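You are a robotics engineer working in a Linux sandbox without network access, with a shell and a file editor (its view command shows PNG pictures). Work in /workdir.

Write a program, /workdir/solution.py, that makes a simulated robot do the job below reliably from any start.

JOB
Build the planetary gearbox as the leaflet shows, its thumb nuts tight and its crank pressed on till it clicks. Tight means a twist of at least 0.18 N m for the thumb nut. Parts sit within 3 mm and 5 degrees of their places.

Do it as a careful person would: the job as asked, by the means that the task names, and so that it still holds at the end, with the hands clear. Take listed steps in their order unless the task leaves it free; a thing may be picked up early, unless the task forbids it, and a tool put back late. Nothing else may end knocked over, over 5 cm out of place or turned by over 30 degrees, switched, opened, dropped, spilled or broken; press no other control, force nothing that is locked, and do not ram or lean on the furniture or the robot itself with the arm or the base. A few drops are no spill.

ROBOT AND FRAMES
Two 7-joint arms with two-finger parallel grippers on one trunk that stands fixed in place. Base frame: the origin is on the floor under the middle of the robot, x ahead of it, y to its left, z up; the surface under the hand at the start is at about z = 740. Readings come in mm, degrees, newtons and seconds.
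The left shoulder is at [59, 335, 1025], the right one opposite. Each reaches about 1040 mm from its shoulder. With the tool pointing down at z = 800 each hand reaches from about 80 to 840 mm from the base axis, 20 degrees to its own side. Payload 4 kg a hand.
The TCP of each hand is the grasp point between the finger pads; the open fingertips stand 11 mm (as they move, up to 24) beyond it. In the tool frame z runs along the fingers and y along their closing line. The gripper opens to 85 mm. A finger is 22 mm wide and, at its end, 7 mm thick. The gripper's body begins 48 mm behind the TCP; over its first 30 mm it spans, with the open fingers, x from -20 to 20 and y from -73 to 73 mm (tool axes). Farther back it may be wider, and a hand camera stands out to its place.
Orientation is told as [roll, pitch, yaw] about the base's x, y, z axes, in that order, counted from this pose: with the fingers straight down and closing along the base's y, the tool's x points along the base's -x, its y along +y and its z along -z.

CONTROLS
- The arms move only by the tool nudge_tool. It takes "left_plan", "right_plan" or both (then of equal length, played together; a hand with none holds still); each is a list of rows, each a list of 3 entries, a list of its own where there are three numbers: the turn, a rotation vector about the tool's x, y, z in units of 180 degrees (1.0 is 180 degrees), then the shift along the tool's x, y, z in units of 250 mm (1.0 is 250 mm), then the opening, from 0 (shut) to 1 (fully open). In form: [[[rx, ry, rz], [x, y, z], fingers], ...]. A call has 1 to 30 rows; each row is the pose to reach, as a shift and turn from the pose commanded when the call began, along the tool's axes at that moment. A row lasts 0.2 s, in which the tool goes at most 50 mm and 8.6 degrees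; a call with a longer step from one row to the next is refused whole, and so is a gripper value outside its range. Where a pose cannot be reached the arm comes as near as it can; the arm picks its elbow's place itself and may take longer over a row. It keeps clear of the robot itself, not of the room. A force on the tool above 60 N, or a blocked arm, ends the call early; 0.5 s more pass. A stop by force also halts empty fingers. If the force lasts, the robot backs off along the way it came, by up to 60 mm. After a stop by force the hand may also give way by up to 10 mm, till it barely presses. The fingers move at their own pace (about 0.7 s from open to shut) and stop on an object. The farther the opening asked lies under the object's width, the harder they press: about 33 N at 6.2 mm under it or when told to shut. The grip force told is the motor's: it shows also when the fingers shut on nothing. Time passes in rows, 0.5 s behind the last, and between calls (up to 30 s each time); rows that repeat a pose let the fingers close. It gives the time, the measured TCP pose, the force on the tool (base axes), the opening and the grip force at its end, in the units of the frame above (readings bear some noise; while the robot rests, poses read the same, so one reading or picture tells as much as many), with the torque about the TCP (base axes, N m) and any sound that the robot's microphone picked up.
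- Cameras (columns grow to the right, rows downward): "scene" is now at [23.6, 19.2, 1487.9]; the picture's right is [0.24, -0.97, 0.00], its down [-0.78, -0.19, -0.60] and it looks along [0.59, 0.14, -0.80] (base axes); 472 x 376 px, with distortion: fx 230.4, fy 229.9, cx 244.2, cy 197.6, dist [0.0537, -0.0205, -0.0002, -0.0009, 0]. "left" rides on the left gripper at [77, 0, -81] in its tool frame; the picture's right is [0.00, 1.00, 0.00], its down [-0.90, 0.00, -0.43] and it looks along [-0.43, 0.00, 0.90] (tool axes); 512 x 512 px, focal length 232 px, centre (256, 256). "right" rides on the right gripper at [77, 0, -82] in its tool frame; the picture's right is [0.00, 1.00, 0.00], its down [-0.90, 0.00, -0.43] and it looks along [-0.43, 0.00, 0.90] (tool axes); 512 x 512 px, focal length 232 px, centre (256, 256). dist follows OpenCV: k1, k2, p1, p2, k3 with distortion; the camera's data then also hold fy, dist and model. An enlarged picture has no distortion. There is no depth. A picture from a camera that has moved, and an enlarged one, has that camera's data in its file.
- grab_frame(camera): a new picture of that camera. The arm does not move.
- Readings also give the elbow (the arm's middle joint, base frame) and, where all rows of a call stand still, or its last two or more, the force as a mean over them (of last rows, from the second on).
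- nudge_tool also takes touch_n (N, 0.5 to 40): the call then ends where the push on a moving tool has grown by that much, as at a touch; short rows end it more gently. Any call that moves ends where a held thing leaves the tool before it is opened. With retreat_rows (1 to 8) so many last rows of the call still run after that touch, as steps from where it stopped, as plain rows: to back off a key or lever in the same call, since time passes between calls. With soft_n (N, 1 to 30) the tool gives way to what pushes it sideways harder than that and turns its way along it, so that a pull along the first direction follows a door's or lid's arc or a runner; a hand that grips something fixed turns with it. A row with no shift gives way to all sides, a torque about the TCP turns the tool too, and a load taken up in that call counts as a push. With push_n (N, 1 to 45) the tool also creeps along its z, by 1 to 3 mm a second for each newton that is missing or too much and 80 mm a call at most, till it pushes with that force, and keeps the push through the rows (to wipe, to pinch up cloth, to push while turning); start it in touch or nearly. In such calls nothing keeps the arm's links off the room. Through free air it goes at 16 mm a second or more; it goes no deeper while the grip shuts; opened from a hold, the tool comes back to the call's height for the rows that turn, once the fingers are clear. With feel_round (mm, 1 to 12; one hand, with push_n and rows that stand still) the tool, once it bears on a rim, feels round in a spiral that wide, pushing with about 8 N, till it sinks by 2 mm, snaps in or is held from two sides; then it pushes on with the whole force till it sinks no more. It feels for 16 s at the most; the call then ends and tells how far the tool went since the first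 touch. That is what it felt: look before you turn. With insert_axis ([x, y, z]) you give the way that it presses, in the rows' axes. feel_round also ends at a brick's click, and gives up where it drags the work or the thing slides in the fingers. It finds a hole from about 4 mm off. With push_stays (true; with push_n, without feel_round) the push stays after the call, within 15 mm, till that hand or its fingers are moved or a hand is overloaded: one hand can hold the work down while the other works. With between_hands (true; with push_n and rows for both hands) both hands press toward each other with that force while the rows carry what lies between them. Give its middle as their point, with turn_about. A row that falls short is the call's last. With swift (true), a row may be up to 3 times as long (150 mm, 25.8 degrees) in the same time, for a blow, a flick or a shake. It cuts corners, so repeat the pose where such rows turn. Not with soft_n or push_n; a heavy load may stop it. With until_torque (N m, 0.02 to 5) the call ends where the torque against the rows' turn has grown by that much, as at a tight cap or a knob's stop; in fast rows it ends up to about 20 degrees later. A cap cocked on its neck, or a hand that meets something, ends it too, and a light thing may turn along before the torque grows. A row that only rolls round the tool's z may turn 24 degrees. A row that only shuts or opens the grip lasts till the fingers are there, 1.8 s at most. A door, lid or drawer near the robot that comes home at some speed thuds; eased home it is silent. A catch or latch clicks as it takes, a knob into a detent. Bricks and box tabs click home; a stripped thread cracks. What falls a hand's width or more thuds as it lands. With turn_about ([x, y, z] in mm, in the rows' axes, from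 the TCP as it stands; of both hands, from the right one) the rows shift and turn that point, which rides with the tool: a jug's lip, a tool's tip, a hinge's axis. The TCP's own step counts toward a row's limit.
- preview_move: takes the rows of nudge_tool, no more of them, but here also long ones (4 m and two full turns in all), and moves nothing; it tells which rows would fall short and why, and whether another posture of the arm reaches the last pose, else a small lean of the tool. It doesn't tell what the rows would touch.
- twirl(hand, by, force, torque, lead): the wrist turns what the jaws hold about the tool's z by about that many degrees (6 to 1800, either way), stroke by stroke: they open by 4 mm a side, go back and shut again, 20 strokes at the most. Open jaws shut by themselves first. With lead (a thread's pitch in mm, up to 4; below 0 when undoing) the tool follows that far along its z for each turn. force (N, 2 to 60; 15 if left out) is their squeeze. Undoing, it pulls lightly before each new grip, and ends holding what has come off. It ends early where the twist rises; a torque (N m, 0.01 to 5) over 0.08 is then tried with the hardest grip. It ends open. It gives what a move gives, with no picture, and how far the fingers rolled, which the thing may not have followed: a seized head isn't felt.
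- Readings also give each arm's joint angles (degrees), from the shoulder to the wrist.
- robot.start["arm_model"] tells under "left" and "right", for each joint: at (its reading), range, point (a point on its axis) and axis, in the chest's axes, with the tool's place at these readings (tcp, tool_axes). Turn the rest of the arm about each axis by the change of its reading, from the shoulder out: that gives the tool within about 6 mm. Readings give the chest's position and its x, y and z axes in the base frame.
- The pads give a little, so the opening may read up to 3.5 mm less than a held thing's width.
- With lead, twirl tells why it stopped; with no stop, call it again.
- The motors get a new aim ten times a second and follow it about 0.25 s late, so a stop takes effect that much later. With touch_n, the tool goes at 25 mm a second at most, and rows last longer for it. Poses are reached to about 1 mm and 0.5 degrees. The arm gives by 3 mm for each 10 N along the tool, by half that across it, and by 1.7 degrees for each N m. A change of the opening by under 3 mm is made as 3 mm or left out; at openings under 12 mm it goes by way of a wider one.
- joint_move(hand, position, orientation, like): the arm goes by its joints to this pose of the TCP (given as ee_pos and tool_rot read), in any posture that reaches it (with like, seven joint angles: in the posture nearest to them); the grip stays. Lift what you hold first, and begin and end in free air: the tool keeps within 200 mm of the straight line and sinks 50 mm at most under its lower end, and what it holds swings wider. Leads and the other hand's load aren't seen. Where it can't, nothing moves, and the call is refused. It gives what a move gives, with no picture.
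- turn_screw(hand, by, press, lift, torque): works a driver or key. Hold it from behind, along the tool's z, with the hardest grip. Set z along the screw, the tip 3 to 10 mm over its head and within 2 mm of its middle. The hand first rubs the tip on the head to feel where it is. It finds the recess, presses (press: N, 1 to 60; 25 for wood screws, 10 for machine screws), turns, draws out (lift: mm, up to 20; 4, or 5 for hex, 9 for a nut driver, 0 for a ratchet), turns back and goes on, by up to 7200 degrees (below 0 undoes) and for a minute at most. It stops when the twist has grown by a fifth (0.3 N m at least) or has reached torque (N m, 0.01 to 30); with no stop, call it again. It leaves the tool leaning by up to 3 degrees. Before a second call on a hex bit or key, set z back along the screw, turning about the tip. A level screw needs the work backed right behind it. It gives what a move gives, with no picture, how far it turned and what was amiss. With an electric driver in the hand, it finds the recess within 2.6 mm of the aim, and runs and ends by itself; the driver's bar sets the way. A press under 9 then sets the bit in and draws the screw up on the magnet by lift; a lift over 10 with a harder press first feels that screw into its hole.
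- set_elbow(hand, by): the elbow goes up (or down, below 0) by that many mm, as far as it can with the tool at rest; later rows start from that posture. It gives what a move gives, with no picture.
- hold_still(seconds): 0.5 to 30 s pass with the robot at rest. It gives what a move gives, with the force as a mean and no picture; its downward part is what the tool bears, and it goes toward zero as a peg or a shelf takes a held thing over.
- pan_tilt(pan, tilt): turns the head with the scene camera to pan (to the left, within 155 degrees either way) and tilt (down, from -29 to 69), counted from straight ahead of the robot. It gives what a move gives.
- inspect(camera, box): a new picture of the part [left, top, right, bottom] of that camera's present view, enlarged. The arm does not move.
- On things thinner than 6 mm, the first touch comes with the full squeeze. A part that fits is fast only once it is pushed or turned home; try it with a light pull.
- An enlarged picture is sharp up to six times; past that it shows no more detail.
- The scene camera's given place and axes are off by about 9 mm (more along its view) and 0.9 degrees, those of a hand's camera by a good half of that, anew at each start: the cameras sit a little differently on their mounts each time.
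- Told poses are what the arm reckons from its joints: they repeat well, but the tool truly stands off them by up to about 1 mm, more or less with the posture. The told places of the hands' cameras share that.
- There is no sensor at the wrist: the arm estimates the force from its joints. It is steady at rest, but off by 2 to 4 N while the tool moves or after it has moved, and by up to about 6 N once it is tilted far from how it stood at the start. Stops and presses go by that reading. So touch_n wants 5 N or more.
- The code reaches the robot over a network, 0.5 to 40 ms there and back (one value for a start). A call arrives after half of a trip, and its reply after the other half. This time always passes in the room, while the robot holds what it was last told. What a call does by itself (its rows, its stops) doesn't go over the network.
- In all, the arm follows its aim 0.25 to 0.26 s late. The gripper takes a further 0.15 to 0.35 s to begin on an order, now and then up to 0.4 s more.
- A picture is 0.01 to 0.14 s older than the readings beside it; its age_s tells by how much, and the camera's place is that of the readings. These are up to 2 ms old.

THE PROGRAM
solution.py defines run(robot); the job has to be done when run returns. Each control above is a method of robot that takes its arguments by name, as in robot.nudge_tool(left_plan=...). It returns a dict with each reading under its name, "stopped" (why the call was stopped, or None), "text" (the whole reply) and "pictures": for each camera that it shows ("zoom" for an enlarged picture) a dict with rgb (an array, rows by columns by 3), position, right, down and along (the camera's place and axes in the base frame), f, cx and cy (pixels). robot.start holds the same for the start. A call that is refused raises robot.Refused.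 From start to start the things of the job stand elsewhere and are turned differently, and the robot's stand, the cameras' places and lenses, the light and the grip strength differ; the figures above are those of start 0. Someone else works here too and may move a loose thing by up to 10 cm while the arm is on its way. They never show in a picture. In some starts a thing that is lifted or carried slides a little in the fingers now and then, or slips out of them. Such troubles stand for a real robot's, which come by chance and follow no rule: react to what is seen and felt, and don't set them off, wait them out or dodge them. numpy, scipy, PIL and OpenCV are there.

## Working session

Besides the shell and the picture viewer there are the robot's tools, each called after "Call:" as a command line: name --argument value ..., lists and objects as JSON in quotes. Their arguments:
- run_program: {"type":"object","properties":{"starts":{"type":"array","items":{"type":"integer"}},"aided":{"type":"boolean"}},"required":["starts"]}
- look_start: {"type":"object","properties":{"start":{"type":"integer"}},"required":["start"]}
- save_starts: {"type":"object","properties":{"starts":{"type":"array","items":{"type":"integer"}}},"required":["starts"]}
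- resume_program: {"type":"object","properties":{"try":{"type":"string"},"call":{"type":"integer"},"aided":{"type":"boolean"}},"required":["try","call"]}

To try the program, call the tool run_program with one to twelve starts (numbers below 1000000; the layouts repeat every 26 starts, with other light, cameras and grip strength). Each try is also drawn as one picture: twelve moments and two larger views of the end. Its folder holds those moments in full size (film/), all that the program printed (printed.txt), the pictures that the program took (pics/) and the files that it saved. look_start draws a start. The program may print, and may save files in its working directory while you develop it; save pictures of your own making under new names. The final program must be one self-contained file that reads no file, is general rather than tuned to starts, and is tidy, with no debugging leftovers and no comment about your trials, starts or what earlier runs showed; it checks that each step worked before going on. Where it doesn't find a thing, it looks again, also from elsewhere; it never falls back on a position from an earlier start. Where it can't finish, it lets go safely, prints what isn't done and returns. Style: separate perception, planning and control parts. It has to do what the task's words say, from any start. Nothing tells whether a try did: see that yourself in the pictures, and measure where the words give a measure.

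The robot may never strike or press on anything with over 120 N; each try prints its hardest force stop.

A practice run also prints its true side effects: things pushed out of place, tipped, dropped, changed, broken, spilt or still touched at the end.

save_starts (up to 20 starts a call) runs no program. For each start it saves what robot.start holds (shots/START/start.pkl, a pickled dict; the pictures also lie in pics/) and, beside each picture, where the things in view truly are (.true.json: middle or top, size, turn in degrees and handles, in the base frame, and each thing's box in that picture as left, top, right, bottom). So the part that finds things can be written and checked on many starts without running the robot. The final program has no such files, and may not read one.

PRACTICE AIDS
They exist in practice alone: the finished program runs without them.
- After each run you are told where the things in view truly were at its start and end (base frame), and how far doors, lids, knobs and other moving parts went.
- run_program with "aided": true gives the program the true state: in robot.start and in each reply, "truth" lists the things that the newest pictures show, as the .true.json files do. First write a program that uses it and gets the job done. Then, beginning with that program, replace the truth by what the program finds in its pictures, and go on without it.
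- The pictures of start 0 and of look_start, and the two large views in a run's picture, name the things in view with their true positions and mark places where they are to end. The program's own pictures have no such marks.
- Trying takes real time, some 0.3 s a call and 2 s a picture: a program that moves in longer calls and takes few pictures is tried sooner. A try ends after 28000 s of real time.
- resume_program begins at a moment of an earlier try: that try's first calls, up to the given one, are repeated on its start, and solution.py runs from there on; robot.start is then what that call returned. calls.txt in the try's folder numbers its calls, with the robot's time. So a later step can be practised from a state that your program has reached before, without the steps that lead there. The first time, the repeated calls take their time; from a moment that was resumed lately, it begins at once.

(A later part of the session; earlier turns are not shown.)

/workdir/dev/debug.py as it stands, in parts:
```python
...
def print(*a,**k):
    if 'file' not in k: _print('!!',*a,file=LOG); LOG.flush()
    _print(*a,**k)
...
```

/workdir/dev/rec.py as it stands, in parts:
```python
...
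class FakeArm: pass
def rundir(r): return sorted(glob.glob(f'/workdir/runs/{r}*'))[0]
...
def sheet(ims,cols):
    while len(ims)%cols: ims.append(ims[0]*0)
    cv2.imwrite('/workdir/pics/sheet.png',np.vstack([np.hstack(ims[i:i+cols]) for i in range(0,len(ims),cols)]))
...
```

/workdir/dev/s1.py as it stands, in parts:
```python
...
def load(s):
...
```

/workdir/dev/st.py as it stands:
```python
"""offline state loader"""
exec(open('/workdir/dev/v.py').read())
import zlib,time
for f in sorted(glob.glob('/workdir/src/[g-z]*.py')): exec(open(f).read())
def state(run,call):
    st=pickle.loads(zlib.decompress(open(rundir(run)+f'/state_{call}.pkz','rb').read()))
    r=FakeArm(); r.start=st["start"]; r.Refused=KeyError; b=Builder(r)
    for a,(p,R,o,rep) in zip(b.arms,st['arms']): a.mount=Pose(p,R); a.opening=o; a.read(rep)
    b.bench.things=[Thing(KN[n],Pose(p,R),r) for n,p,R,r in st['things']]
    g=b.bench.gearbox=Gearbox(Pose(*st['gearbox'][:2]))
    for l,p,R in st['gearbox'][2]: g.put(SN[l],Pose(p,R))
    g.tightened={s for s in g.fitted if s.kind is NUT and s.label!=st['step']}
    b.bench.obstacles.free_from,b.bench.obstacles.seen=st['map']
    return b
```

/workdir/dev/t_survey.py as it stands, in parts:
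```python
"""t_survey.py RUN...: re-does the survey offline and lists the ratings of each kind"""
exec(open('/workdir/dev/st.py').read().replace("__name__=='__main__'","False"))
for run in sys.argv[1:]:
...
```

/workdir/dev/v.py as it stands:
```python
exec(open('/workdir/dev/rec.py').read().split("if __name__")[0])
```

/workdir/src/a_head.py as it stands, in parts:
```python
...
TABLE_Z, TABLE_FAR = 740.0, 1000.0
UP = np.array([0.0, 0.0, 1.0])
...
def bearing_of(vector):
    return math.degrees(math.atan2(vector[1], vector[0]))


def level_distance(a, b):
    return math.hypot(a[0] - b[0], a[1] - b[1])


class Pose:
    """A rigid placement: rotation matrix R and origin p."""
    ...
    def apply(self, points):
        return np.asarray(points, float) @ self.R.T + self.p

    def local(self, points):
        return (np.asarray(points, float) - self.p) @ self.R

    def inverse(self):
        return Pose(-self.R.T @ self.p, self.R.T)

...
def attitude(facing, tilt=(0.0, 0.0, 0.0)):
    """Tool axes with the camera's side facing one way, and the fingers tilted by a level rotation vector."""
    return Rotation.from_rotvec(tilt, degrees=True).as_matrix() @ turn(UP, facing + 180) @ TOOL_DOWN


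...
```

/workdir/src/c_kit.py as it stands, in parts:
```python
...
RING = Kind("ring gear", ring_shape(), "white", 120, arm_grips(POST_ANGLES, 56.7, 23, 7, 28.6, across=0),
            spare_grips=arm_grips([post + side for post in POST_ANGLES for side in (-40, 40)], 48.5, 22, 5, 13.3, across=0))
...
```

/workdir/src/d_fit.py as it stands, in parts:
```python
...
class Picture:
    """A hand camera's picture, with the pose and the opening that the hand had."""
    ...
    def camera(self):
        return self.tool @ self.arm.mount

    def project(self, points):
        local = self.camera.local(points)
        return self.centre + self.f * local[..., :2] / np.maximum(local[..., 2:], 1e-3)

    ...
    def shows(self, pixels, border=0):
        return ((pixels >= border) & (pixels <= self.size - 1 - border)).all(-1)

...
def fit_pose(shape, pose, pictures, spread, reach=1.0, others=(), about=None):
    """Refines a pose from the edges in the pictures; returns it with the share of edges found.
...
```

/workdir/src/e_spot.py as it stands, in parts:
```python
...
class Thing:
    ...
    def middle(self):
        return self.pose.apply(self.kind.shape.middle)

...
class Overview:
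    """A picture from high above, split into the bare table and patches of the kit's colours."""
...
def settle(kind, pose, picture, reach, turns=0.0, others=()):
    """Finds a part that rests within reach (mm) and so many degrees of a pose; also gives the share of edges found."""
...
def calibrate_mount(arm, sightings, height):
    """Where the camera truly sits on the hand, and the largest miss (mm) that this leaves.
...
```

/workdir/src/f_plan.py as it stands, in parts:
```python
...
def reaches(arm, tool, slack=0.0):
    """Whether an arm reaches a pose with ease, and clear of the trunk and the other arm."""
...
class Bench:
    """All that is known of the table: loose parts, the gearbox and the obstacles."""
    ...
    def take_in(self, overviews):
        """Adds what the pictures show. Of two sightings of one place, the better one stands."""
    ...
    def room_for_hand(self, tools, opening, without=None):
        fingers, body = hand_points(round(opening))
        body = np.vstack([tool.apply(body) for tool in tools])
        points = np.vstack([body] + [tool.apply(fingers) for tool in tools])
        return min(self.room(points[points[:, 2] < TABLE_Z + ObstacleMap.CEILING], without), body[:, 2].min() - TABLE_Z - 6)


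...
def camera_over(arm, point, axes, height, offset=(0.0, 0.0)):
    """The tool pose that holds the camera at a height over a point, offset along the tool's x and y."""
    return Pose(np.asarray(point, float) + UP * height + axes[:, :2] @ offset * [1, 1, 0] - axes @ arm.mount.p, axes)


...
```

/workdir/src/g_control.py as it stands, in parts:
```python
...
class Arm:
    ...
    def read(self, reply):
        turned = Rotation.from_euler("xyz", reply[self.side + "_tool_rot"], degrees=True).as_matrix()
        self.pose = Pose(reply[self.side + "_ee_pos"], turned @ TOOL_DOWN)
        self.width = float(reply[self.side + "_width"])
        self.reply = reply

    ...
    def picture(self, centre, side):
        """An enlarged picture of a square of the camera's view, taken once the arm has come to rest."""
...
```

Call:
run_program --starts '[13,14,15,16,17,18,19]'

```text
start 13: the program ran to its end; ended at 2829 s after 1234 calls; force stops 0; side effects: none; picture: runs/038_start13/film.png
truly, at the start (base frame, mm): gearbox base middle [631.0, 155.0, 772.0], turned -89.0 degrees; large bearing middle [754.0, 218.0, 744.0], turned -103.0 degrees; large bearing middle [752.0, 100.0, 744.0], turned -140.0 degrees; planet carrier middle [579.0, 520.0, 758.0], turned 112.0 degrees; brass bush middle [472.0, 112.0, 751.0], turned -59.0 degrees; planet gear middle [496.0, -162.0, 750.0], turned 111.0 degrees; brass bush middle [593.0, -117.0, 751.0], turned -43.0 degrees; planet gear middle [624.0, -187.0, 750.0], turned -128.0 degrees; brass bush middle [418.0, 163.0, 751.0], turned 104.0 degrees; planet gear middle [640.0, -302.0, 750.0], turned 38.0 degrees; sun gear middle [392.0, -14.0, 764.0], turned -119.0 degrees; ring gear middle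 [556.0, 325.0, 754.0], turned 77.0 degrees; spacer middle [609.0, -44.0, 746.0], turned -3.0 degrees; spacer middle [524.0, 14.0, 746.0], turned 6.0 degrees; spacer middle [552.0, -79.0, 746.0], turned -6.0 degrees; top bridge middle [738.0, 330.0, 744.0], turned -73.0 degrees
truly, at the end (base frame, mm): gearbox base middle [631.0, 155.0, 772.0], turned -89.0 degrees; large bearing middle [623.0, 155.0, 754.0], turned -88.0 degrees; large bearing middle [790.0, 380.0, 754.0], turned -113.0 degrees; planet carrier middle [626.0, 148.0, 769.0], turned 31.0 degrees; brass bush middle [637.0, 181.0, 774.0], turned -30.0 degrees; planet gear middle [638.0, 129.0, 775.0], turned 137.0 degrees; brass bush middle [593.0, 154.0, 774.0], turned -27.0 degrees; planet gear middle [637.0, 181.0, 775.0], turned -44.0 degrees; brass bush middle [638.0, 129.0, 774.0], turned 177.0 degrees; planet gear middle [593.0, 154.0, 775.0], turned 108.0 degrees; sun gear middle [623.0, 155.0, 787.0], turned -90.0 degrees; ring gear middle [619.0, 148.0, 764.0], turned 151.0 degrees; spacer middle [593.0, 100.0, 783.0], turned 13.0 degrees; spacer middle [685.0, 156.0, 783.0], turned 22.0 degrees; spacer middle [590.0, 208.0, 783.0], turned 11.0 degrees; top bridge middle [638.0, 155.0, 793.0], turned -88.0 degrees
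sun gear: the sun gear has slid in the fingers
ring gear: the ring gear is not seen in the fingers
upper bearing: the bearing slipped out of the fingers
upper bearing: no bearing is in sight
upper bearing: no bearing is in sight
upper bearing: no bearing is in sight
upper bearing: no bearing is in sight
upper bearing: no bearing is in sight
upper bearing: no bearing is in sight
upper bearing: no bearing is in sight
upper bearing: no bearing is in sight
Stopped, because no bearing is in sight. Not done: upper bearing, thumb nut 1, thumb nut 2, thumb nut 3, crank.

start 14: the program ran to its end; ended at 1855 s after 690 calls; force stops 0; side effects: none; picture: runs/038_start14/film.png
truly, at the start (base frame, mm): gearbox base middle [614.0, 102.0, 772.0], turned -90.0 degrees; large bearing middle [420.0, 104.0, 744.0], turned 100.0 degrees; large bearing middle [543.0, -73.0, 744.0], turned -8.0 degrees; planet carrier middle [617.0, 480.0, 758.0], turned 158.0 degrees; brass bush middle [776.0, -92.0, 751.0], turned -75.0 degrees; planet gear middle [460.0, 48.0, 750.0], turned -30.0 degrees; brass bush middle [409.0, -170.0, 751.0], turned 105.0 degrees; planet gear middle [352.0, -124.0, 750.0], turned -136.0 degrees; brass bush middle [749.0, -220.0, 751.0], turned -163.0 degrees; planet gear middle [660.0, -131.0, 750.0], turned -58.0 degrees; sun gear middle [748.0, 26.0, 764.0], turned 100.0 degrees; ring gear middle [527.0, 298.0, 754.0], turned 174.0 degrees; spacer middle [750.0, -28.0, 746.0], turned -100.0 degrees; spacer middle [562.0, -33.0, 746.0], turned 178.0 degrees; spacer middle [490.0, -90.0, 746.0], turned -132.0 degrees; top bridge middle [731.0, 291.0, 744.0], turned -82.0 degrees
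truly, at the end (base frame, mm): gearbox base middle [617.0, 102.0, 772.0], turned -90.0 degrees; large bearing middle [609.0, 102.0, 754.0], turned 117.0 degrees; large bearing middle [609.0, 102.0, 797.0], turned 6.0 degrees; planet carrier middle [613.0, 109.0, 769.0], turned 151.0 degrees; brass bush middle [624.0, 128.0, 774.0], turned -2.0 degrees; planet gear middle [625.0, 76.0, 775.0], turned -16.0 degrees; brass bush middle [625.0, 77.0, 774.0], turned 134.0 degrees; planet gear middle [624.0, 128.0, 775.0], turned -45.0 degrees; brass bush middle [580.0, 102.0, 774.0], turned -177.0 degrees; planet gear middle [580.0, 102.0, 775.0], turned -15.0 degrees; sun gear middle [609.0, 102.0, 787.0], turned 91.0 degrees; ring gear middle [605.0, 95.0, 763.0], turned 150.0 degrees; spacer middle [579.0, 48.0, 783.0], turned -69.0 degrees; spacer middle [578.0, 156.0, 783.0], turned -138.0 degrees; spacer middle [671.0, 102.0, 783.0], turned -117.0 degrees; top bridge middle [625.0, 102.0, 793.0], turned -90.0 degrees
The gearbox is built.

start 15: the program ran to its end; ended at 2269 s after 845 calls; force stops 0; side effects: none; picture: runs/038_start15/film.png
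truly, at the start (base frame, mm): gearbox base middle [594.0, 46.0, 772.0], turned -86.0 degrees; large bearing middle [603.0, -259.0, 744.0], turned 109.0 degrees; large bearing middle [721.0, -168.0, 744.0], turned -148.0 degrees; planet carrier middle [652.0, 398.0, 758.0], turned 178.0 degrees; brass bush middle [460.0, 24.0, 751.0], turned 110.0 degrees; planet gear middle [640.0, -401.0, 750.0], turned -178.0 degrees; brass bush middle [726.0, -68.0, 751.0], turned 113.0 degrees; planet gear middle [476.0, -308.0, 750.0], turned 110.0 degrees; brass bush middle [488.0, -93.0, 751.0], turned 117.0 degrees; planet gear middle [670.0, -304.0, 750.0], turned 56.0 degrees; sun gear middle [384.0, -201.0, 764.0], turned -18.0 degrees; ring gear middle [517.0, 236.0, 754.0], turned 77.0 degrees; spacer middle [581.0, -117.0, 746.0], turned -126.0 degrees; spacer middle [749.0, -117.0, 746.0], turned 93.0 degrees; spacer middle [565.0, -179.0, 746.0], turned -26.0 degrees; top bridge middle [700.0, 219.0, 744.0], turned -81.0 degrees
truly, at the end (base frame, mm): gearbox base middle [594.0, 46.0, 772.0], turned -87.0 degrees; large bearing middle [586.0, 46.0, 797.0], turned -124.0 degrees; planet carrier middle [589.0, 52.0, 769.0], turned 154.0 degrees; brass bush middle [602.0, 21.0, 774.0], turned 112.0 degrees; planet gear middle [556.0, 44.0, 775.0], turned 168.0 degrees; brass bush middle [556.0, 44.0, 774.0], turned 149.0 degrees; planet gear middle [603.0, 21.0, 775.0], turned 168.0 degrees; brass bush middle [599.0, 72.0, 774.0], turned 169.0 degrees; planet gear middle [599.0, 72.0, 775.0], turned 168.0 degrees; sun gear middle [586.0, 46.0, 787.0], turned -26.0 degrees; ring gear middle [582.0, 52.0, 763.0], turned 33.0 degrees; spacer middle [648.0,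 50.0, 783.0], turned -108.0 degrees; spacer middle [558.0, -9.0, 783.0], turned 127.0 degrees; spacer middle [552.0, 97.0, 783.0], turned 21.0 degrees; top bridge middle [601.0, 46.0, 793.0], turned -87.0 degrees; thumb nut middle [648.0, 49.0, 804.0], turned -39.0 degrees
ring gear: the ring gear has slid in the fingers
upper bearing: the bearing slipped out of the fingers
thumb nut 3: the thumb nut slipped out of the fingers
thumb nut 3: the thumb nut lies the other way round
The gearbox is built.

start 16: the program ran to its end; ended at 2060 s after 804 calls; force stops 0; side effects: none; picture: runs/038_start16/film.png
truly, at the start (base frame, mm): gearbox base middle [583.0, 157.0, 772.0], turned -91.0 degrees; large bearing middle [604.0, 35.0, 744.0], turned 173.0 degrees; large bearing middle [787.0, 131.0, 744.0], turned 85.0 degrees; planet carrier middle [460.0, 560.0, 758.0], turned -70.0 degrees; brass bush middle [765.0, 88.0, 751.0], turned 124.0 degrees; planet gear middle [553.0, -35.0, 750.0], turned 102.0 degrees; brass bush middle [644.0, -139.0, 751.0], turned -21.0 degrees; planet gear middle [588.0, -146.0, 750.0], turned -86.0 degrees; brass bush middle [543.0, 42.0, 751.0], turned 78.0 degrees; planet gear middle [435.0, -249.0, 750.0], turned -162.0 degrees; sun gear middle [408.0, -46.0, 764.0], turned 46.0 degrees; ring gear middle [472.0, 330.0, 754.0], turned -173.0 degrees; spacer middle [676.0, -205.0, 746.0], turned -135.0 degrees; spacer middle [618.0, -231.0, 746.0], turned -180.0 degrees; spacer middle [474.0, -144.0, 746.0], turned -179.0 degrees; top bridge middle [709.0, 391.0, 744.0], turned -67.0 degrees
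truly, at the end (base frame, mm): gearbox base middle [583.0, 158.0, 772.0], turned -90.0 degrees; large bearing middle [576.0, 158.0, 754.0], turned 173.0 degrees; large bearing middle [575.0, 158.0, 797.0], turned -81.0 degrees; planet carrier middle [568.0, 158.0, 769.0], turned -89.0 degrees; brass bush middle [590.0, 184.0, 774.0], turned 170.0 degrees; planet gear middle [591.0, 133.0, 775.0], turned 102.0 degrees; brass bush middle [546.0, 158.0, 774.0], turned 28.0 degrees; planet gear middle [546.0, 158.0, 775.0], turned -46.0 degrees; brass bush middle [591.0, 132.0, 774.0], turned 124.0 degrees; planet gear middle [590.0, 184.0, 775.0], turned -107.0 degrees; sun gear middle [575.0, 159.0, 787.0], turned 33.0 degrees; ring gear middle [571.0, 151.0, 763.0], turned 150.0 degrees; spacer middle [544.0, 105.0, 783.0], turned -90.0 degrees; spacer middle [545.0, 212.0, 783.0], turned -120.0 degrees; spacer middle [637.0, 158.0, 783.0], turned -148.0 degrees; top bridge middle [591.0, 158.0, 793.0], turned -90.0 degrees
planet gear 1: the planet gear slipped out of the fingers
The gearbox is built.

start 17: the program ran to its end; ended at 2046 s after 766 calls; force stops 0; side effects: none; picture: runs/038_start17/film.png
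truly, at the start (base frame, mm): gearbox base middle [616.0, 103.0, 772.0], turned -98.0 degrees; large bearing middle [835.0, -165.0, 744.0], turned -86.0 degrees; large bearing middle [574.0, -20.0, 744.0], turned 1.0 degrees; planet carrier middle [771.0, 417.0, 758.0], turned 34.0 degrees; brass bush middle [417.0, -27.0, 751.0], turned -121.0 degrees; planet gear middle [662.0, -197.0, 750.0], turned 108.0 degrees; brass bush middle [559.0, -81.0, 751.0], turned -142.0 degrees; planet gear middle [487.0, 90.0, 750.0], turned 10.0 degrees; brass bush middle [656.0, -283.0, 751.0], turned 1.0 degrees; planet gear middle [485.0, -148.0, 750.0], turned -106.0 degrees; sun gear middle [706.0, -64.0, 764.0], turned 118.0 degrees; ring gear middle [507.0, 456.0, 754.0], turned -42.0 degrees; spacer middle [735.0, -224.0, 746.0], turned 149.0 degrees; spacer middle [673.0, -372.0, 746.0], turned 32.0 degrees; spacer middle [563.0, -251.0, 746.0], turned 79.0 degrees; top bridge middle [711.0, 289.0, 744.0], turned -92.0 degrees
truly, at the end (base frame, mm): gearbox base middle [616.0, 103.0, 772.0], turned -98.0 degrees; large bearing middle [609.0, 104.0, 797.0], turned -126.0 degrees; large bearing middle [609.0, 104.0, 754.0], turned 23.0 degrees; planet carrier middle [612.0, 98.0, 769.0], turned 23.0 degrees; brass bush middle [620.0, 77.0, 774.0], turned -113.0 degrees; planet gear middle [579.0, 108.0, 775.0], turned 156.0 degrees; brass bush middle [627.0, 128.0, 774.0], turned -108.0 degrees; planet gear middle [620.0, 77.0, 775.0], turned -23.0 degrees; brass bush middle [579.0, 108.0, 774.0], turned 51.0 degrees; planet gear middle [627.0, 128.0, 775.0], turned -23.0 degrees; sun gear middle [609.0, 104.0, 787.0], turned 142.0 degrees; ring gear middle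 [616.0, 103.0, 763.0], turned -98.0 degrees; spacer middle [586.0, 162.0, 783.0], turned 141.0 degrees; spacer middle [570.0, 56.0, 783.0], turned 129.0 degrees; spacer middle [670.0, 95.0, 783.0], turned 131.0 degrees; top bridge middle [624.0, 102.0, 793.0], turned -98.0 degrees
planet gear 1: the fingers missed the planet gear
The gearbox is built.

start 18: the program ran to its end; ended at 126 s after 58 calls; force stops 0; side effects: none; picture: runs/038_start18/film.png
truly, at the start (base frame, mm): gearbox base middle [592.0, 175.0, 772.0], turned -91.0 degrees; large bearing middle [458.0, 127.0, 744.0], turned 167.0 degrees; large bearing middle [645.0, 0.0, 744.0], turned 21.0 degrees; planet carrier middle [710.0, 387.0, 758.0], turned -92.0 degrees; brass bush middle [715.0, -234.0, 751.0], turned 108.0 degrees; planet gear middle [871.0, -148.0, 750.0], turned -146.0 degrees; brass bush middle [599.0, -140.0, 751.0], turned -81.0 degrees; planet gear middle [506.0, -113.0, 750.0], turned 96.0 degrees; brass bush middle [614.0, 50.0, 751.0], turned 125.0 degrees; planet gear middle [345.0, -122.0, 750.0], turned 26.0 degrees; sun gear middle [717.0, -39.0, 764.0], turned 115.0 degrees; ring gear middle [427.0, 373.0, 754.0], turned -55.0 degrees; spacer middle [787.0, -155.0, 746.0], turned 135.0 degrees; spacer middle [434.0, -159.0, 746.0], turned -59.0 degrees; spacer middle [679.0, 49.0, 746.0], turned -3.0 degrees; top bridge middle [747.0, 229.0, 744.0], turned 96.0 degrees
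truly, at the end (base frame, mm): gearbox base middle [592.0, 175.0, 772.0], turned -91.0 degrees; large bearing middle [458.0, 127.0, 744.0], turned 167.0 degrees; large bearing middle [645.0, 0.0, 744.0], turned 21.0 degrees; planet carrier middle [710.0, 387.0, 758.0], turned -92.0 degrees; brass bush middle [715.0, -234.0, 751.0], turned 108.0 degrees; planet gear middle [871.0, -148.0, 750.0], turned -146.0 degrees; brass bush middle [599.0, -140.0, 751.0], turned -81.0 degrees; planet gear middle [506.0, -113.0, 750.0], turned 96.0 degrees; brass bush middle [614.0, 50.0, 751.0], turned 125.0 degrees; planet gear middle [345.0, -122.0, 750.0], turned 26.0 degrees; sun gear middle [717.0, -39.0, 764.0], turned 115.0 degrees; ring gear middle [427.0, 373.0, 754.0], turned -55.0 degrees; spacer middle [434.0, -159.0, 746.0], turned -59.0 degrees; spacer middle [679.0, 49.0, 746.0], turned -3.0 degrees; top bridge middle [747.0, 229.0, 744.0], turned 96.0 degrees; thumb nut middle [581.0, -234.0, 747.0], turned -87.0 degrees
Stopped, because the left camera could not be checked against a part. Not done: lower bearing, carrier, bush 1, bush 2, bush 3, planet gear 1, planet gear 2, planet gear 3, sun gear, ring gear, spacer 1, spacer 2, spacer 3, bridge, upper bearing, thumb nut 1, thumb nut 2, thumb nut 3, crank.

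start 19: the program ran to its end; ended at 1822 s after 665 calls; force stops 0; side effects: none; picture: runs/038_start19/film.png
truly, at the start (base frame, mm): gearbox base middle [525.0, 206.0, 772.0], turned -89.0 degrees; large bearing middle [688.0, 1.0, 744.0], turned -7.0 degrees; large bearing middle [721.0, 234.0, 744.0], turned -150.0 degrees; planet carrier middle [552.0, 598.0, 758.0], turned 35.0 degrees; brass bush middle [676.0, 193.0, 751.0], turned 17.0 degrees; planet gear middle [470.0, -110.0, 750.0], turned -173.0 degrees; brass bush middle [610.0, -95.0, 751.0], turned -173.0 degrees; planet gear middle [855.0, -66.0, 750.0], turned -71.0 degrees; brass bush middle [676.0, -82.0, 751.0], turned -29.0 degrees; planet gear middle [536.0, 54.0, 750.0], turned 44.0 degrees; sun gear middle [659.0, 136.0, 764.0], turned -23.0 degrees; ring gear middle [483.0, 417.0, 754.0], turned -86.0 degrees; spacer middle [477.0, -28.0, 746.0], turned -41.0 degrees; spacer middle [411.0, 126.0, 746.0], turned -120.0 degrees; spacer middle [268.0, -18.0, 746.0], turned -67.0 degrees; top bridge middle [672.0, 441.0, 744.0], turned -67.0 degrees
truly, at the end (base frame, mm): gearbox base middle [525.0, 206.0, 772.0], turned -90.0 degrees; large bearing middle [516.0, 206.0, 797.0], turned -6.0 degrees; large bearing middle [517.0, 206.0, 754.0], turned -30.0 degrees; planet carrier middle [521.0, 199.0, 769.0], turned 30.0 degrees; brass bush middle [532.0, 180.0, 774.0], turned 16.0 degrees; planet gear middle [532.0, 231.0, 775.0], turned -105.0 degrees; brass bush middle [532.0, 232.0, 774.0], turned -126.0 degrees; planet gear middle [487.0, 206.0, 775.0], turned -14.0 degrees; brass bush middle [487.0, 206.0, 774.0], turned 34.0 degrees; planet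 gear middle [532.0, 180.0, 775.0], turned 15.0 degrees; sun gear middle [517.0, 206.0, 787.0], turned -30.0 degrees; ring gear middle [525.0, 205.0, 763.0], turned -90.0 degrees; spacer middle [485.0, 259.0, 783.0], turned -11.0 degrees; spacer middle [579.0, 205.0, 783.0], turned -89.0 degrees; spacer middle [486.0, 152.0, 783.0], turned -38.0 degrees; top bridge middle [532.0, 206.0, 793.0], turned -90.0 degrees
spacer 3: no spacer is in sight
The gearbox is built.
```

```bash
cd /workdir; ls runs/038_start18 runs/038_start18/pics | head -60; cat runs/038_start18/calls.txt | cut -c1-120 | tail -42; ls runs/038_start13/pics | wc -l
```

```text
runs/038_start18:
calls.txt
film
film.png
pics
printed.txt
solution.py

runs/038_start18/pics:
000_left.json
000_left.png
000_right.json
000_right.png
000_scene.json
000_scene.png
009_zoom.json
009_zoom.png
015_zoom.json
015_zoom.png
018_zoom.json
018_zoom.png
024_zoom.json
024_zoom.png
027_zoom.json
027_zoom.png
031_zoom.json
031_zoom.png
035_zoom.json
035_zoom.png
038_zoom.json
038_zoom.png
042_zoom.json
042_zoom.png
046_zoom.json
046_zoom.png
050_zoom.json
050_zoom.png
054_zoom.json
054_zoom.png
059_zoom.json
059_zoom.png
063_zoom.json
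063_zoom.png
068_zoom.json
068_zoom.png
071_zoom.json
071_zoom.png
17 39.8 s hold_still
18 39.8 s inspect
19 42.0 s nudge_tool
20 43.5 s hold_still
21 43.6 s inspect
22 45.0 s nudge_tool
23 46.5 s hold_still
24 46.5 s inspect
25 49.2 s nudge_tool
26 50.7 s hold_still
27 50.7 s inspect
28 53.1 s nudge_tool
29 54.6 s hold_still
30 54.6 s inspect
31 57.5 s nudge_tool
32 59.0 s hold_still
33 59.0 s inspect
34 88.9 s nudge_tool
35 90.5 s hold_still
36 90.5 s inspect
37 92.7 s nudge_tool
38 94.2 s hold_still
39 94.2 s inspect
40 96.9 s nudge_tool
41 97.6 s nudge_tool
42 99.1 s hold_still
43 99.1 s inspect
44 104.0 s nudge_tool
45 104.7 s nudge_tool
46 106.2 s hold_still
47 106.2 s inspect
48 108.5 s nudge_tool
49 110.0 s hold_still
50 110.0 s inspect
51 115.4 s nudge_tool
52 118.5 s nudge_tool
53 120.0 s hold_still
54 120.0 s inspect
55 121.5 s nudge_tool
56 123.0 s hold_still
57 123.0 s inspect
58 125.9 s nudge_tool
676
```

View /workdir/runs/038_start13/film.png

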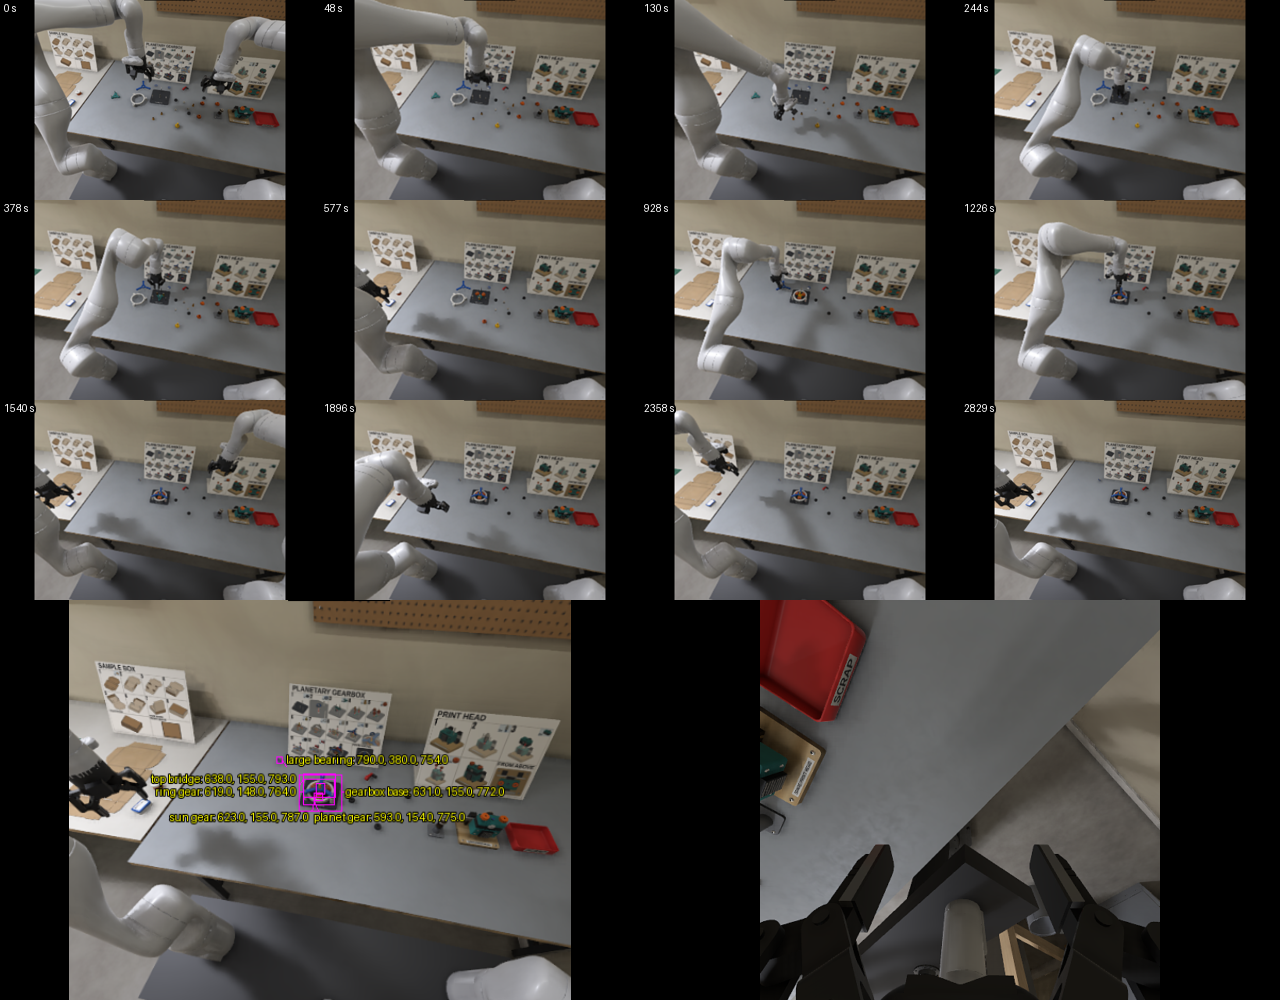

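```bash
cd /workdir && cat runs/038_start18/pics/042_zoom.json | head -c 600; echo; cat runs/038_start18/pics/000_left.json | head -c 500; echo; ls shots | head -30; sed -n 1,16p runs/038_start18/calls.txt
```

```text
{"position": [419.1, 450.4, 1110.1], "right": [0.0006, -1.0, 0.0018], "down": [-0.9833, -0.0002, 0.1818], "along": [-0.1818, -0.002, -0.9833], "f": 396.1, "cx": 257.7, "cy": 436.9, "age_s": 0.032}
{"position": [350.8, 167.5, 1145.0], "right": [-0.0014, 1.0, -0.0022], "down": [0.9024, 0.0022, 0.4309], "along": [0.4309, -0.0014, -0.9024], "f": 232.1, "cx": 256.0, "cy": 256.0, "age_s": 0.031}
0
1
10
11
12
2
3
4
5
6
7
8
9
1 7.7 s joint_move
2 15.0 s joint_move
3 16.5 s nudge_tool
4 19.8 s nudge_tool
5 21.3 s hold_still
6 21.3 s inspect
7 24.1 s nudge_tool
8 25.6 s nudge_tool
9 26.3 s nudge_tool
10 27.8 s hold_still
11 27.8 s inspect
12 29.5 s nudge_tool
13 31.0 s hold_still
14 31.0 s inspect
15 34.6 s nudge_tool
16 38.3 s nudge_tool
```

```bash
cd /workdir && cat > dev/clean.py <<'E'
"""pictures of a run without rec.pkl; told camera poses"""
exec(open('/workdir/dev/st.py').read().replace("__name__=='__main__'","False"))
import json
TOLD=Pose([77,0,-81],np.array([[0,1,0],[-0.9024,0,-0.4309],[-0.4309,0,0.9024]]).T)
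def zooms(run):
    out=[]
    for f in sorted(glob.glob(rundir(run)+'/pics/*_zoom.json'),key=lambda f:int(f.split('/')[-1].split('_')[0])):
        d=json.load(open(f)); d['rgb']=cv2.imread(f[:-4]+'png')[:,:,::-1]
        cam=Pose(d['position'],Rotation.from_matrix(np.array([d['right'],d['down'],d['along']]).T).as_matrix())
        a=FakeArm(); a.mount=TOLD; p=Picture(d,a,cam@TOLD.inverse(),85.); p.name=f.split('/')[-1][:-10]; out.append(p)
    return out
E
cat > /tmp/c1.py <<'E'
exec(open('/workdir/dev/clean.py').read())
P=zooms('038_start18'); print([p.name for p in P])
ims=[cv2.resize(p.rgb[:,:,::-1],(300,300)) for p in P[9:]]
Q=zooms('038_start13'); n=0
for p in Q[130:]:
    px=p.project(np.array([790,380,754.]))
    if p.f<450 and p.shows(px,5) and n<4:
        n+=1; o=Overview(p); c,r=px.astype(int); r0,c0=np.clip(r-50,0,412),np.clip(c-50,0,412)
        print(p.name,px,p.camera.p)
        ims.append(cv2.resize(p.rgb[r0:r0+100,c0:c0+100,::-1],(300,300),interpolation=cv2.INTER_CUBIC))
        m=np.dstack([o.masks['blue'],o.masks['steel'],o.bare])[r0:r0+100,c0:c0+100].astype(np.uint8)*255; ims.append(cv2.resize(m,(300,300)))
    if n==1 and len(ims)==9: ims.insert(7,ims[0]*0)
sheet(ims,4)
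E
OMP_NUM_THREADS=1 timeout 300 python3 -u /tmp/c1.py
```

```text
['009', '015', '018', '024', '027', '031', '035', '038', '042', '046', '050', '054', '059', '063', '068', '071']
628 [145.58  80.7 ] [ 576.4  292.1 1106.7]
632 [343.41 285.65] [ 724.5  451.5 1107.6]
655 [158.45 369.37] [ 795.1  291.8 1106.8]
720 [144.64  79.36] [ 575.6  291.4 1105.9]
```

View /workdir/pics/sheet.png

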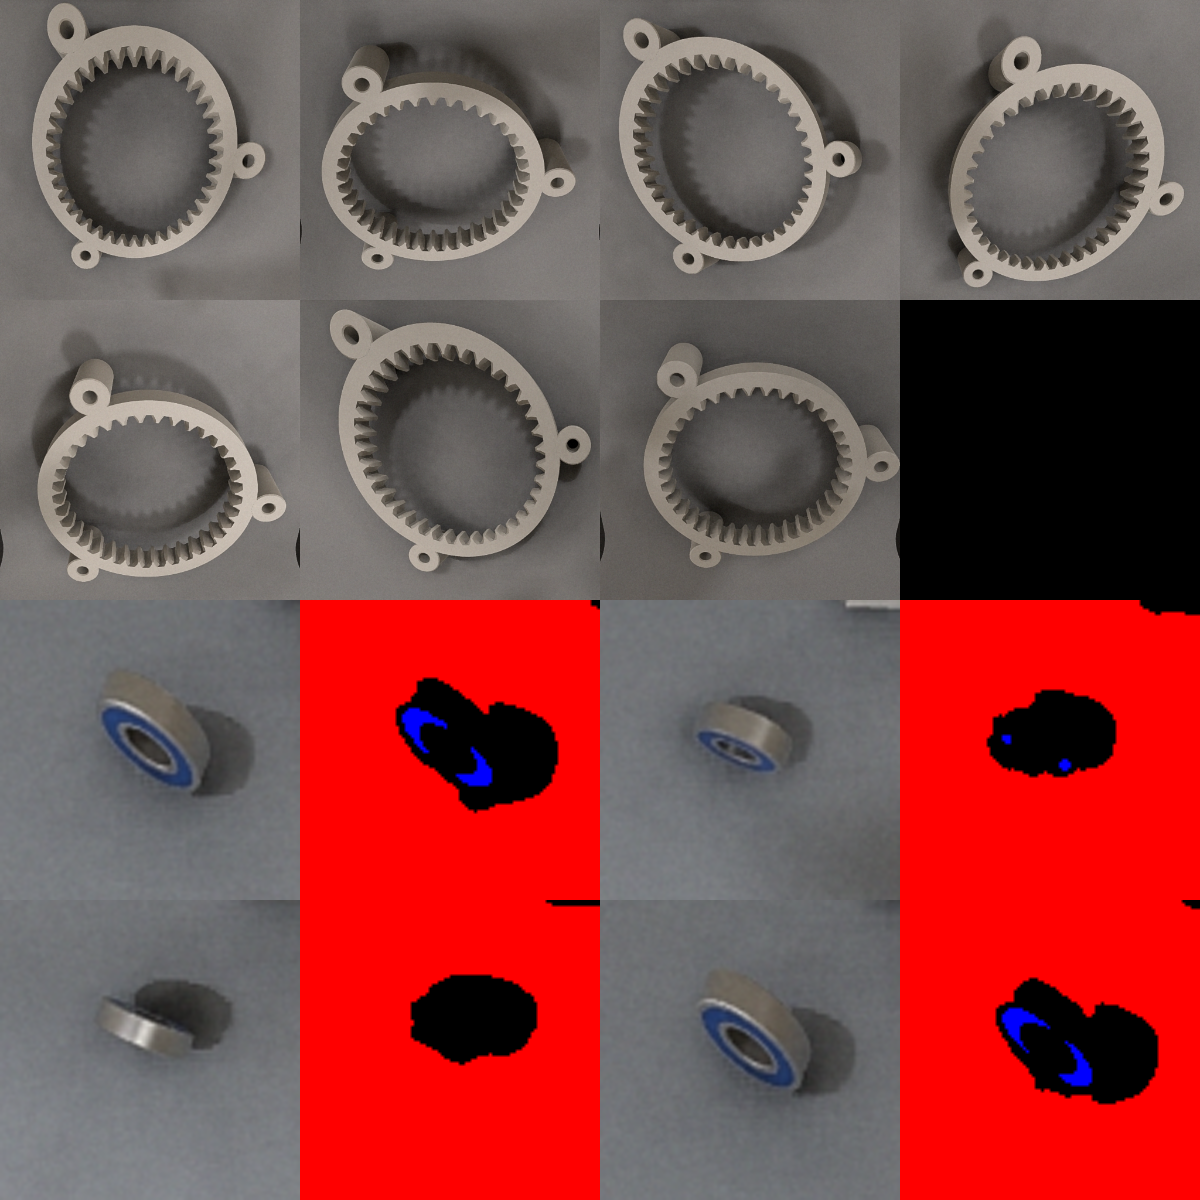

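```bash
cd /workdir && cat > /tmp/c2.py <<'E'
exec(open('/workdir/dev/clean.py').read())
P=zooms('038_start18')
b=state('037_start53',87); arm=b.left; arm.mount=TOLD
views=[Overview(p) for p in P[:9]]
bench=Bench(); bench.take_in(views)
print('; '.join(f'{t.kind.name} {t.middle[0]:.0f},{t.middle[1]:.0f} l{t.pose.lean:.0f} r{t.rating:.2f}' for t in sorted(bench.everything,key=lambda t:t.kind.name)))
V=((0, 200, 0, 0), (0, 190, 130, 0), (0, 320, 10, 110), (-115, 200, 20, -70), (-115, 190, 120, 0),(115, 200, 20, 70), (115, 190, 120, 0))
for thing in bench.things:
    outward = bearing_of(thing.middle - arm.shoulder)
    tools = [camera_over(arm, thing.pose.p, attitude(outward + swing), height, offset) for swing, height, *offset in V]
    if level_distance(thing.middle,arm.shoulder)<700: print(thing.kind.name,thing.middle.round(),[int(reaches(arm,t)) for t in tools],[round(bench.room_for_hand([t],85)) for t in tools])
ring=next(t for t in bench.things if t.kind is RING)
S=[]
for p in P[9:]:
    pose,s0=settle(RING,ring.pose,p,14,turns=4); pose,s=fit_pose(RING.shape,pose,[p],(2,2,8,0,0,3),2.0); print(pose.p,pose.yaw,s0,s)
    S.append((p.tool,p.camera.local(pose.apply(UP*RING.height))))
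print(calibrate_mount(arm,S,TABLE_Z+RING.height)[1])
h=bench.obstacles.heights; im=cv2.applyColorMap(np.clip(h*2,0,255).astype(np.uint8)[::-1,::-1],cv2.COLORMAP_JET)
ims=[cv2.resize(im,(400,400),interpolation=cv2.INTER_NEAREST)]+[cv2.resize(np.where(v.bare[...,None],v.picture.rgb[:,:,::-1],v.picture.rgb[:,:,::-1]//2+[0,0,100]).astype(np.uint8),(400,400)) for v in views[2:7]]
sheet(ims,3)
E
OMP_NUM_THREADS=1 timeout 400 python3 -u /tmp/c2.py
```

```text
bearing 458,120 l0 r0.75; bearing 649,4 l0 r0.69; bearing 639,-12 l0 r0.65; bearing 454,138 l0 r0.60; bridge 745,225 l0 r0.73; bush 595,-135 l0 r0.84; bush 613,41 l0 r0.73; bush 616,56 l0 r0.72; bush 714,-233 l0 r0.68; carrier 718,372 l0 r0.61; crank 425,-56 l90 r0.91; planet gear 504,-113 l0 r0.79; planet gear 876,-144 l0 r0.75; planet gear 342,-116 l0 r0.73; ring gear 411,364 l0 r0.57; spacer 434,-155 l0 r0.77; spacer 675,40 l0 r0.71; spacer 789,-151 l0 r0.62; spacer 683,55 l0 r0.62; spacer 574,-323 l0 r0.38; sun gear 717,-30 l0 r0.74; sun gear 714,-52 l0 r0.71; thumb nut 685,-133 l0 r0.70; thumb nut 805,-37 l0 r0.66; thumb nut 586,-233 l0 r0.65; thumb nut 797,-51 l0 r0.60
crank [425. -56. 748.] [1, 1, 1, 1, 1, 1, 1] [7, 7, 7, 7, 7, 7, 7]
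planet gear [ 504. -113.  751.] [1, 1, 1, 0, 1, 0, 1] [7, 7, 7, 7, 7, 7, 7]
spacer [ 434. -155.  746.] [1, 0, 1, 0, 1, 0, 1] [7, 7, 7, 7, 7, 7, 7]
bearing [458. 120. 744.] [1, 1, 1, 1, 1, 1, 1] [7, -2, 7, 7, 7, 7, 7]
bridge [745. 225. 744.] [1, 0, 1, 0, 1, 0, 1] [7, -4, 7, -4, 7, -4, 7]
planet gear [ 342. -116.  751.] [1, 1, 1, 0, 1, 0, 1] [7, 7, 7, 7, 7, 7, 7]
bush [613.  41. 751.] [1, 1, 1, 0, 1, 0, 1] [6, 7, 7, 7, 7, 7, 3]
bush [616.  56. 751.] [1, 1, 1, 1, 1, 1, 1] [-3, 7, 7, 7, 7, 7, 2]
spacer [675.  40. 746.] [1, 0, 1, 0, 1, 0, 1] [7, 7, 7, 7, 7, 7, 7]
bearing [649.   4. 744.] [1, 0, 1, 0, 1, 0, 1] [7, 7, 7, 7, 7, 7, 7]
bearing [639. -12. 744.] [1, 0, 1, 0, 1, 0, 1] [7, 7, 7, 7, 7, 7, 7]
spacer [683.  55. 746.] [1, 0, 1, 0, 1, 0, 1] [1, 7, 7, 7, 7, 7, 7]
carrier [718. 372. 758.] [1, 1, 1, 0, 1, 0, 1] [7, 7, 7, 7, 7, 7, 7]
bearing [454. 138. 744.] [1, 1, 1, 1, 1, 1, 1] [7, 0, 7, 7, 7, 7, 7]
ring gear [411. 364. 753.] [1, 1, 1, 1, 1, 1, 1] [7, 7, 7, 7, 7, 7, 7]
[424.06 360.61 739.17] 63.93699649370136 0.3184973253458998 0.3292587850088559
[410.49 358.43 739.95] 66.48581898260318 0.3491747635462707 0.3524284823215366
[420.67 362.16 749.61] 65.739052352677 0.3799038319968348 0.7740763462454335
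[410.7  369.29 738.59] 67.0617886862661 0.2906483567031565 0.29762129097587053
[420.06 374.46 739.18] 63.7963486116482 0.3290074361311885 0.3291579370214752
[424.54 370.02 740.61] 65.63407941648103 0.3754240423564064 0.385868191346889
[425.35 368.09 741.54] 67.13780913672225 0.32574216297703257 0.34440953663970003
3.6059774872186474
```

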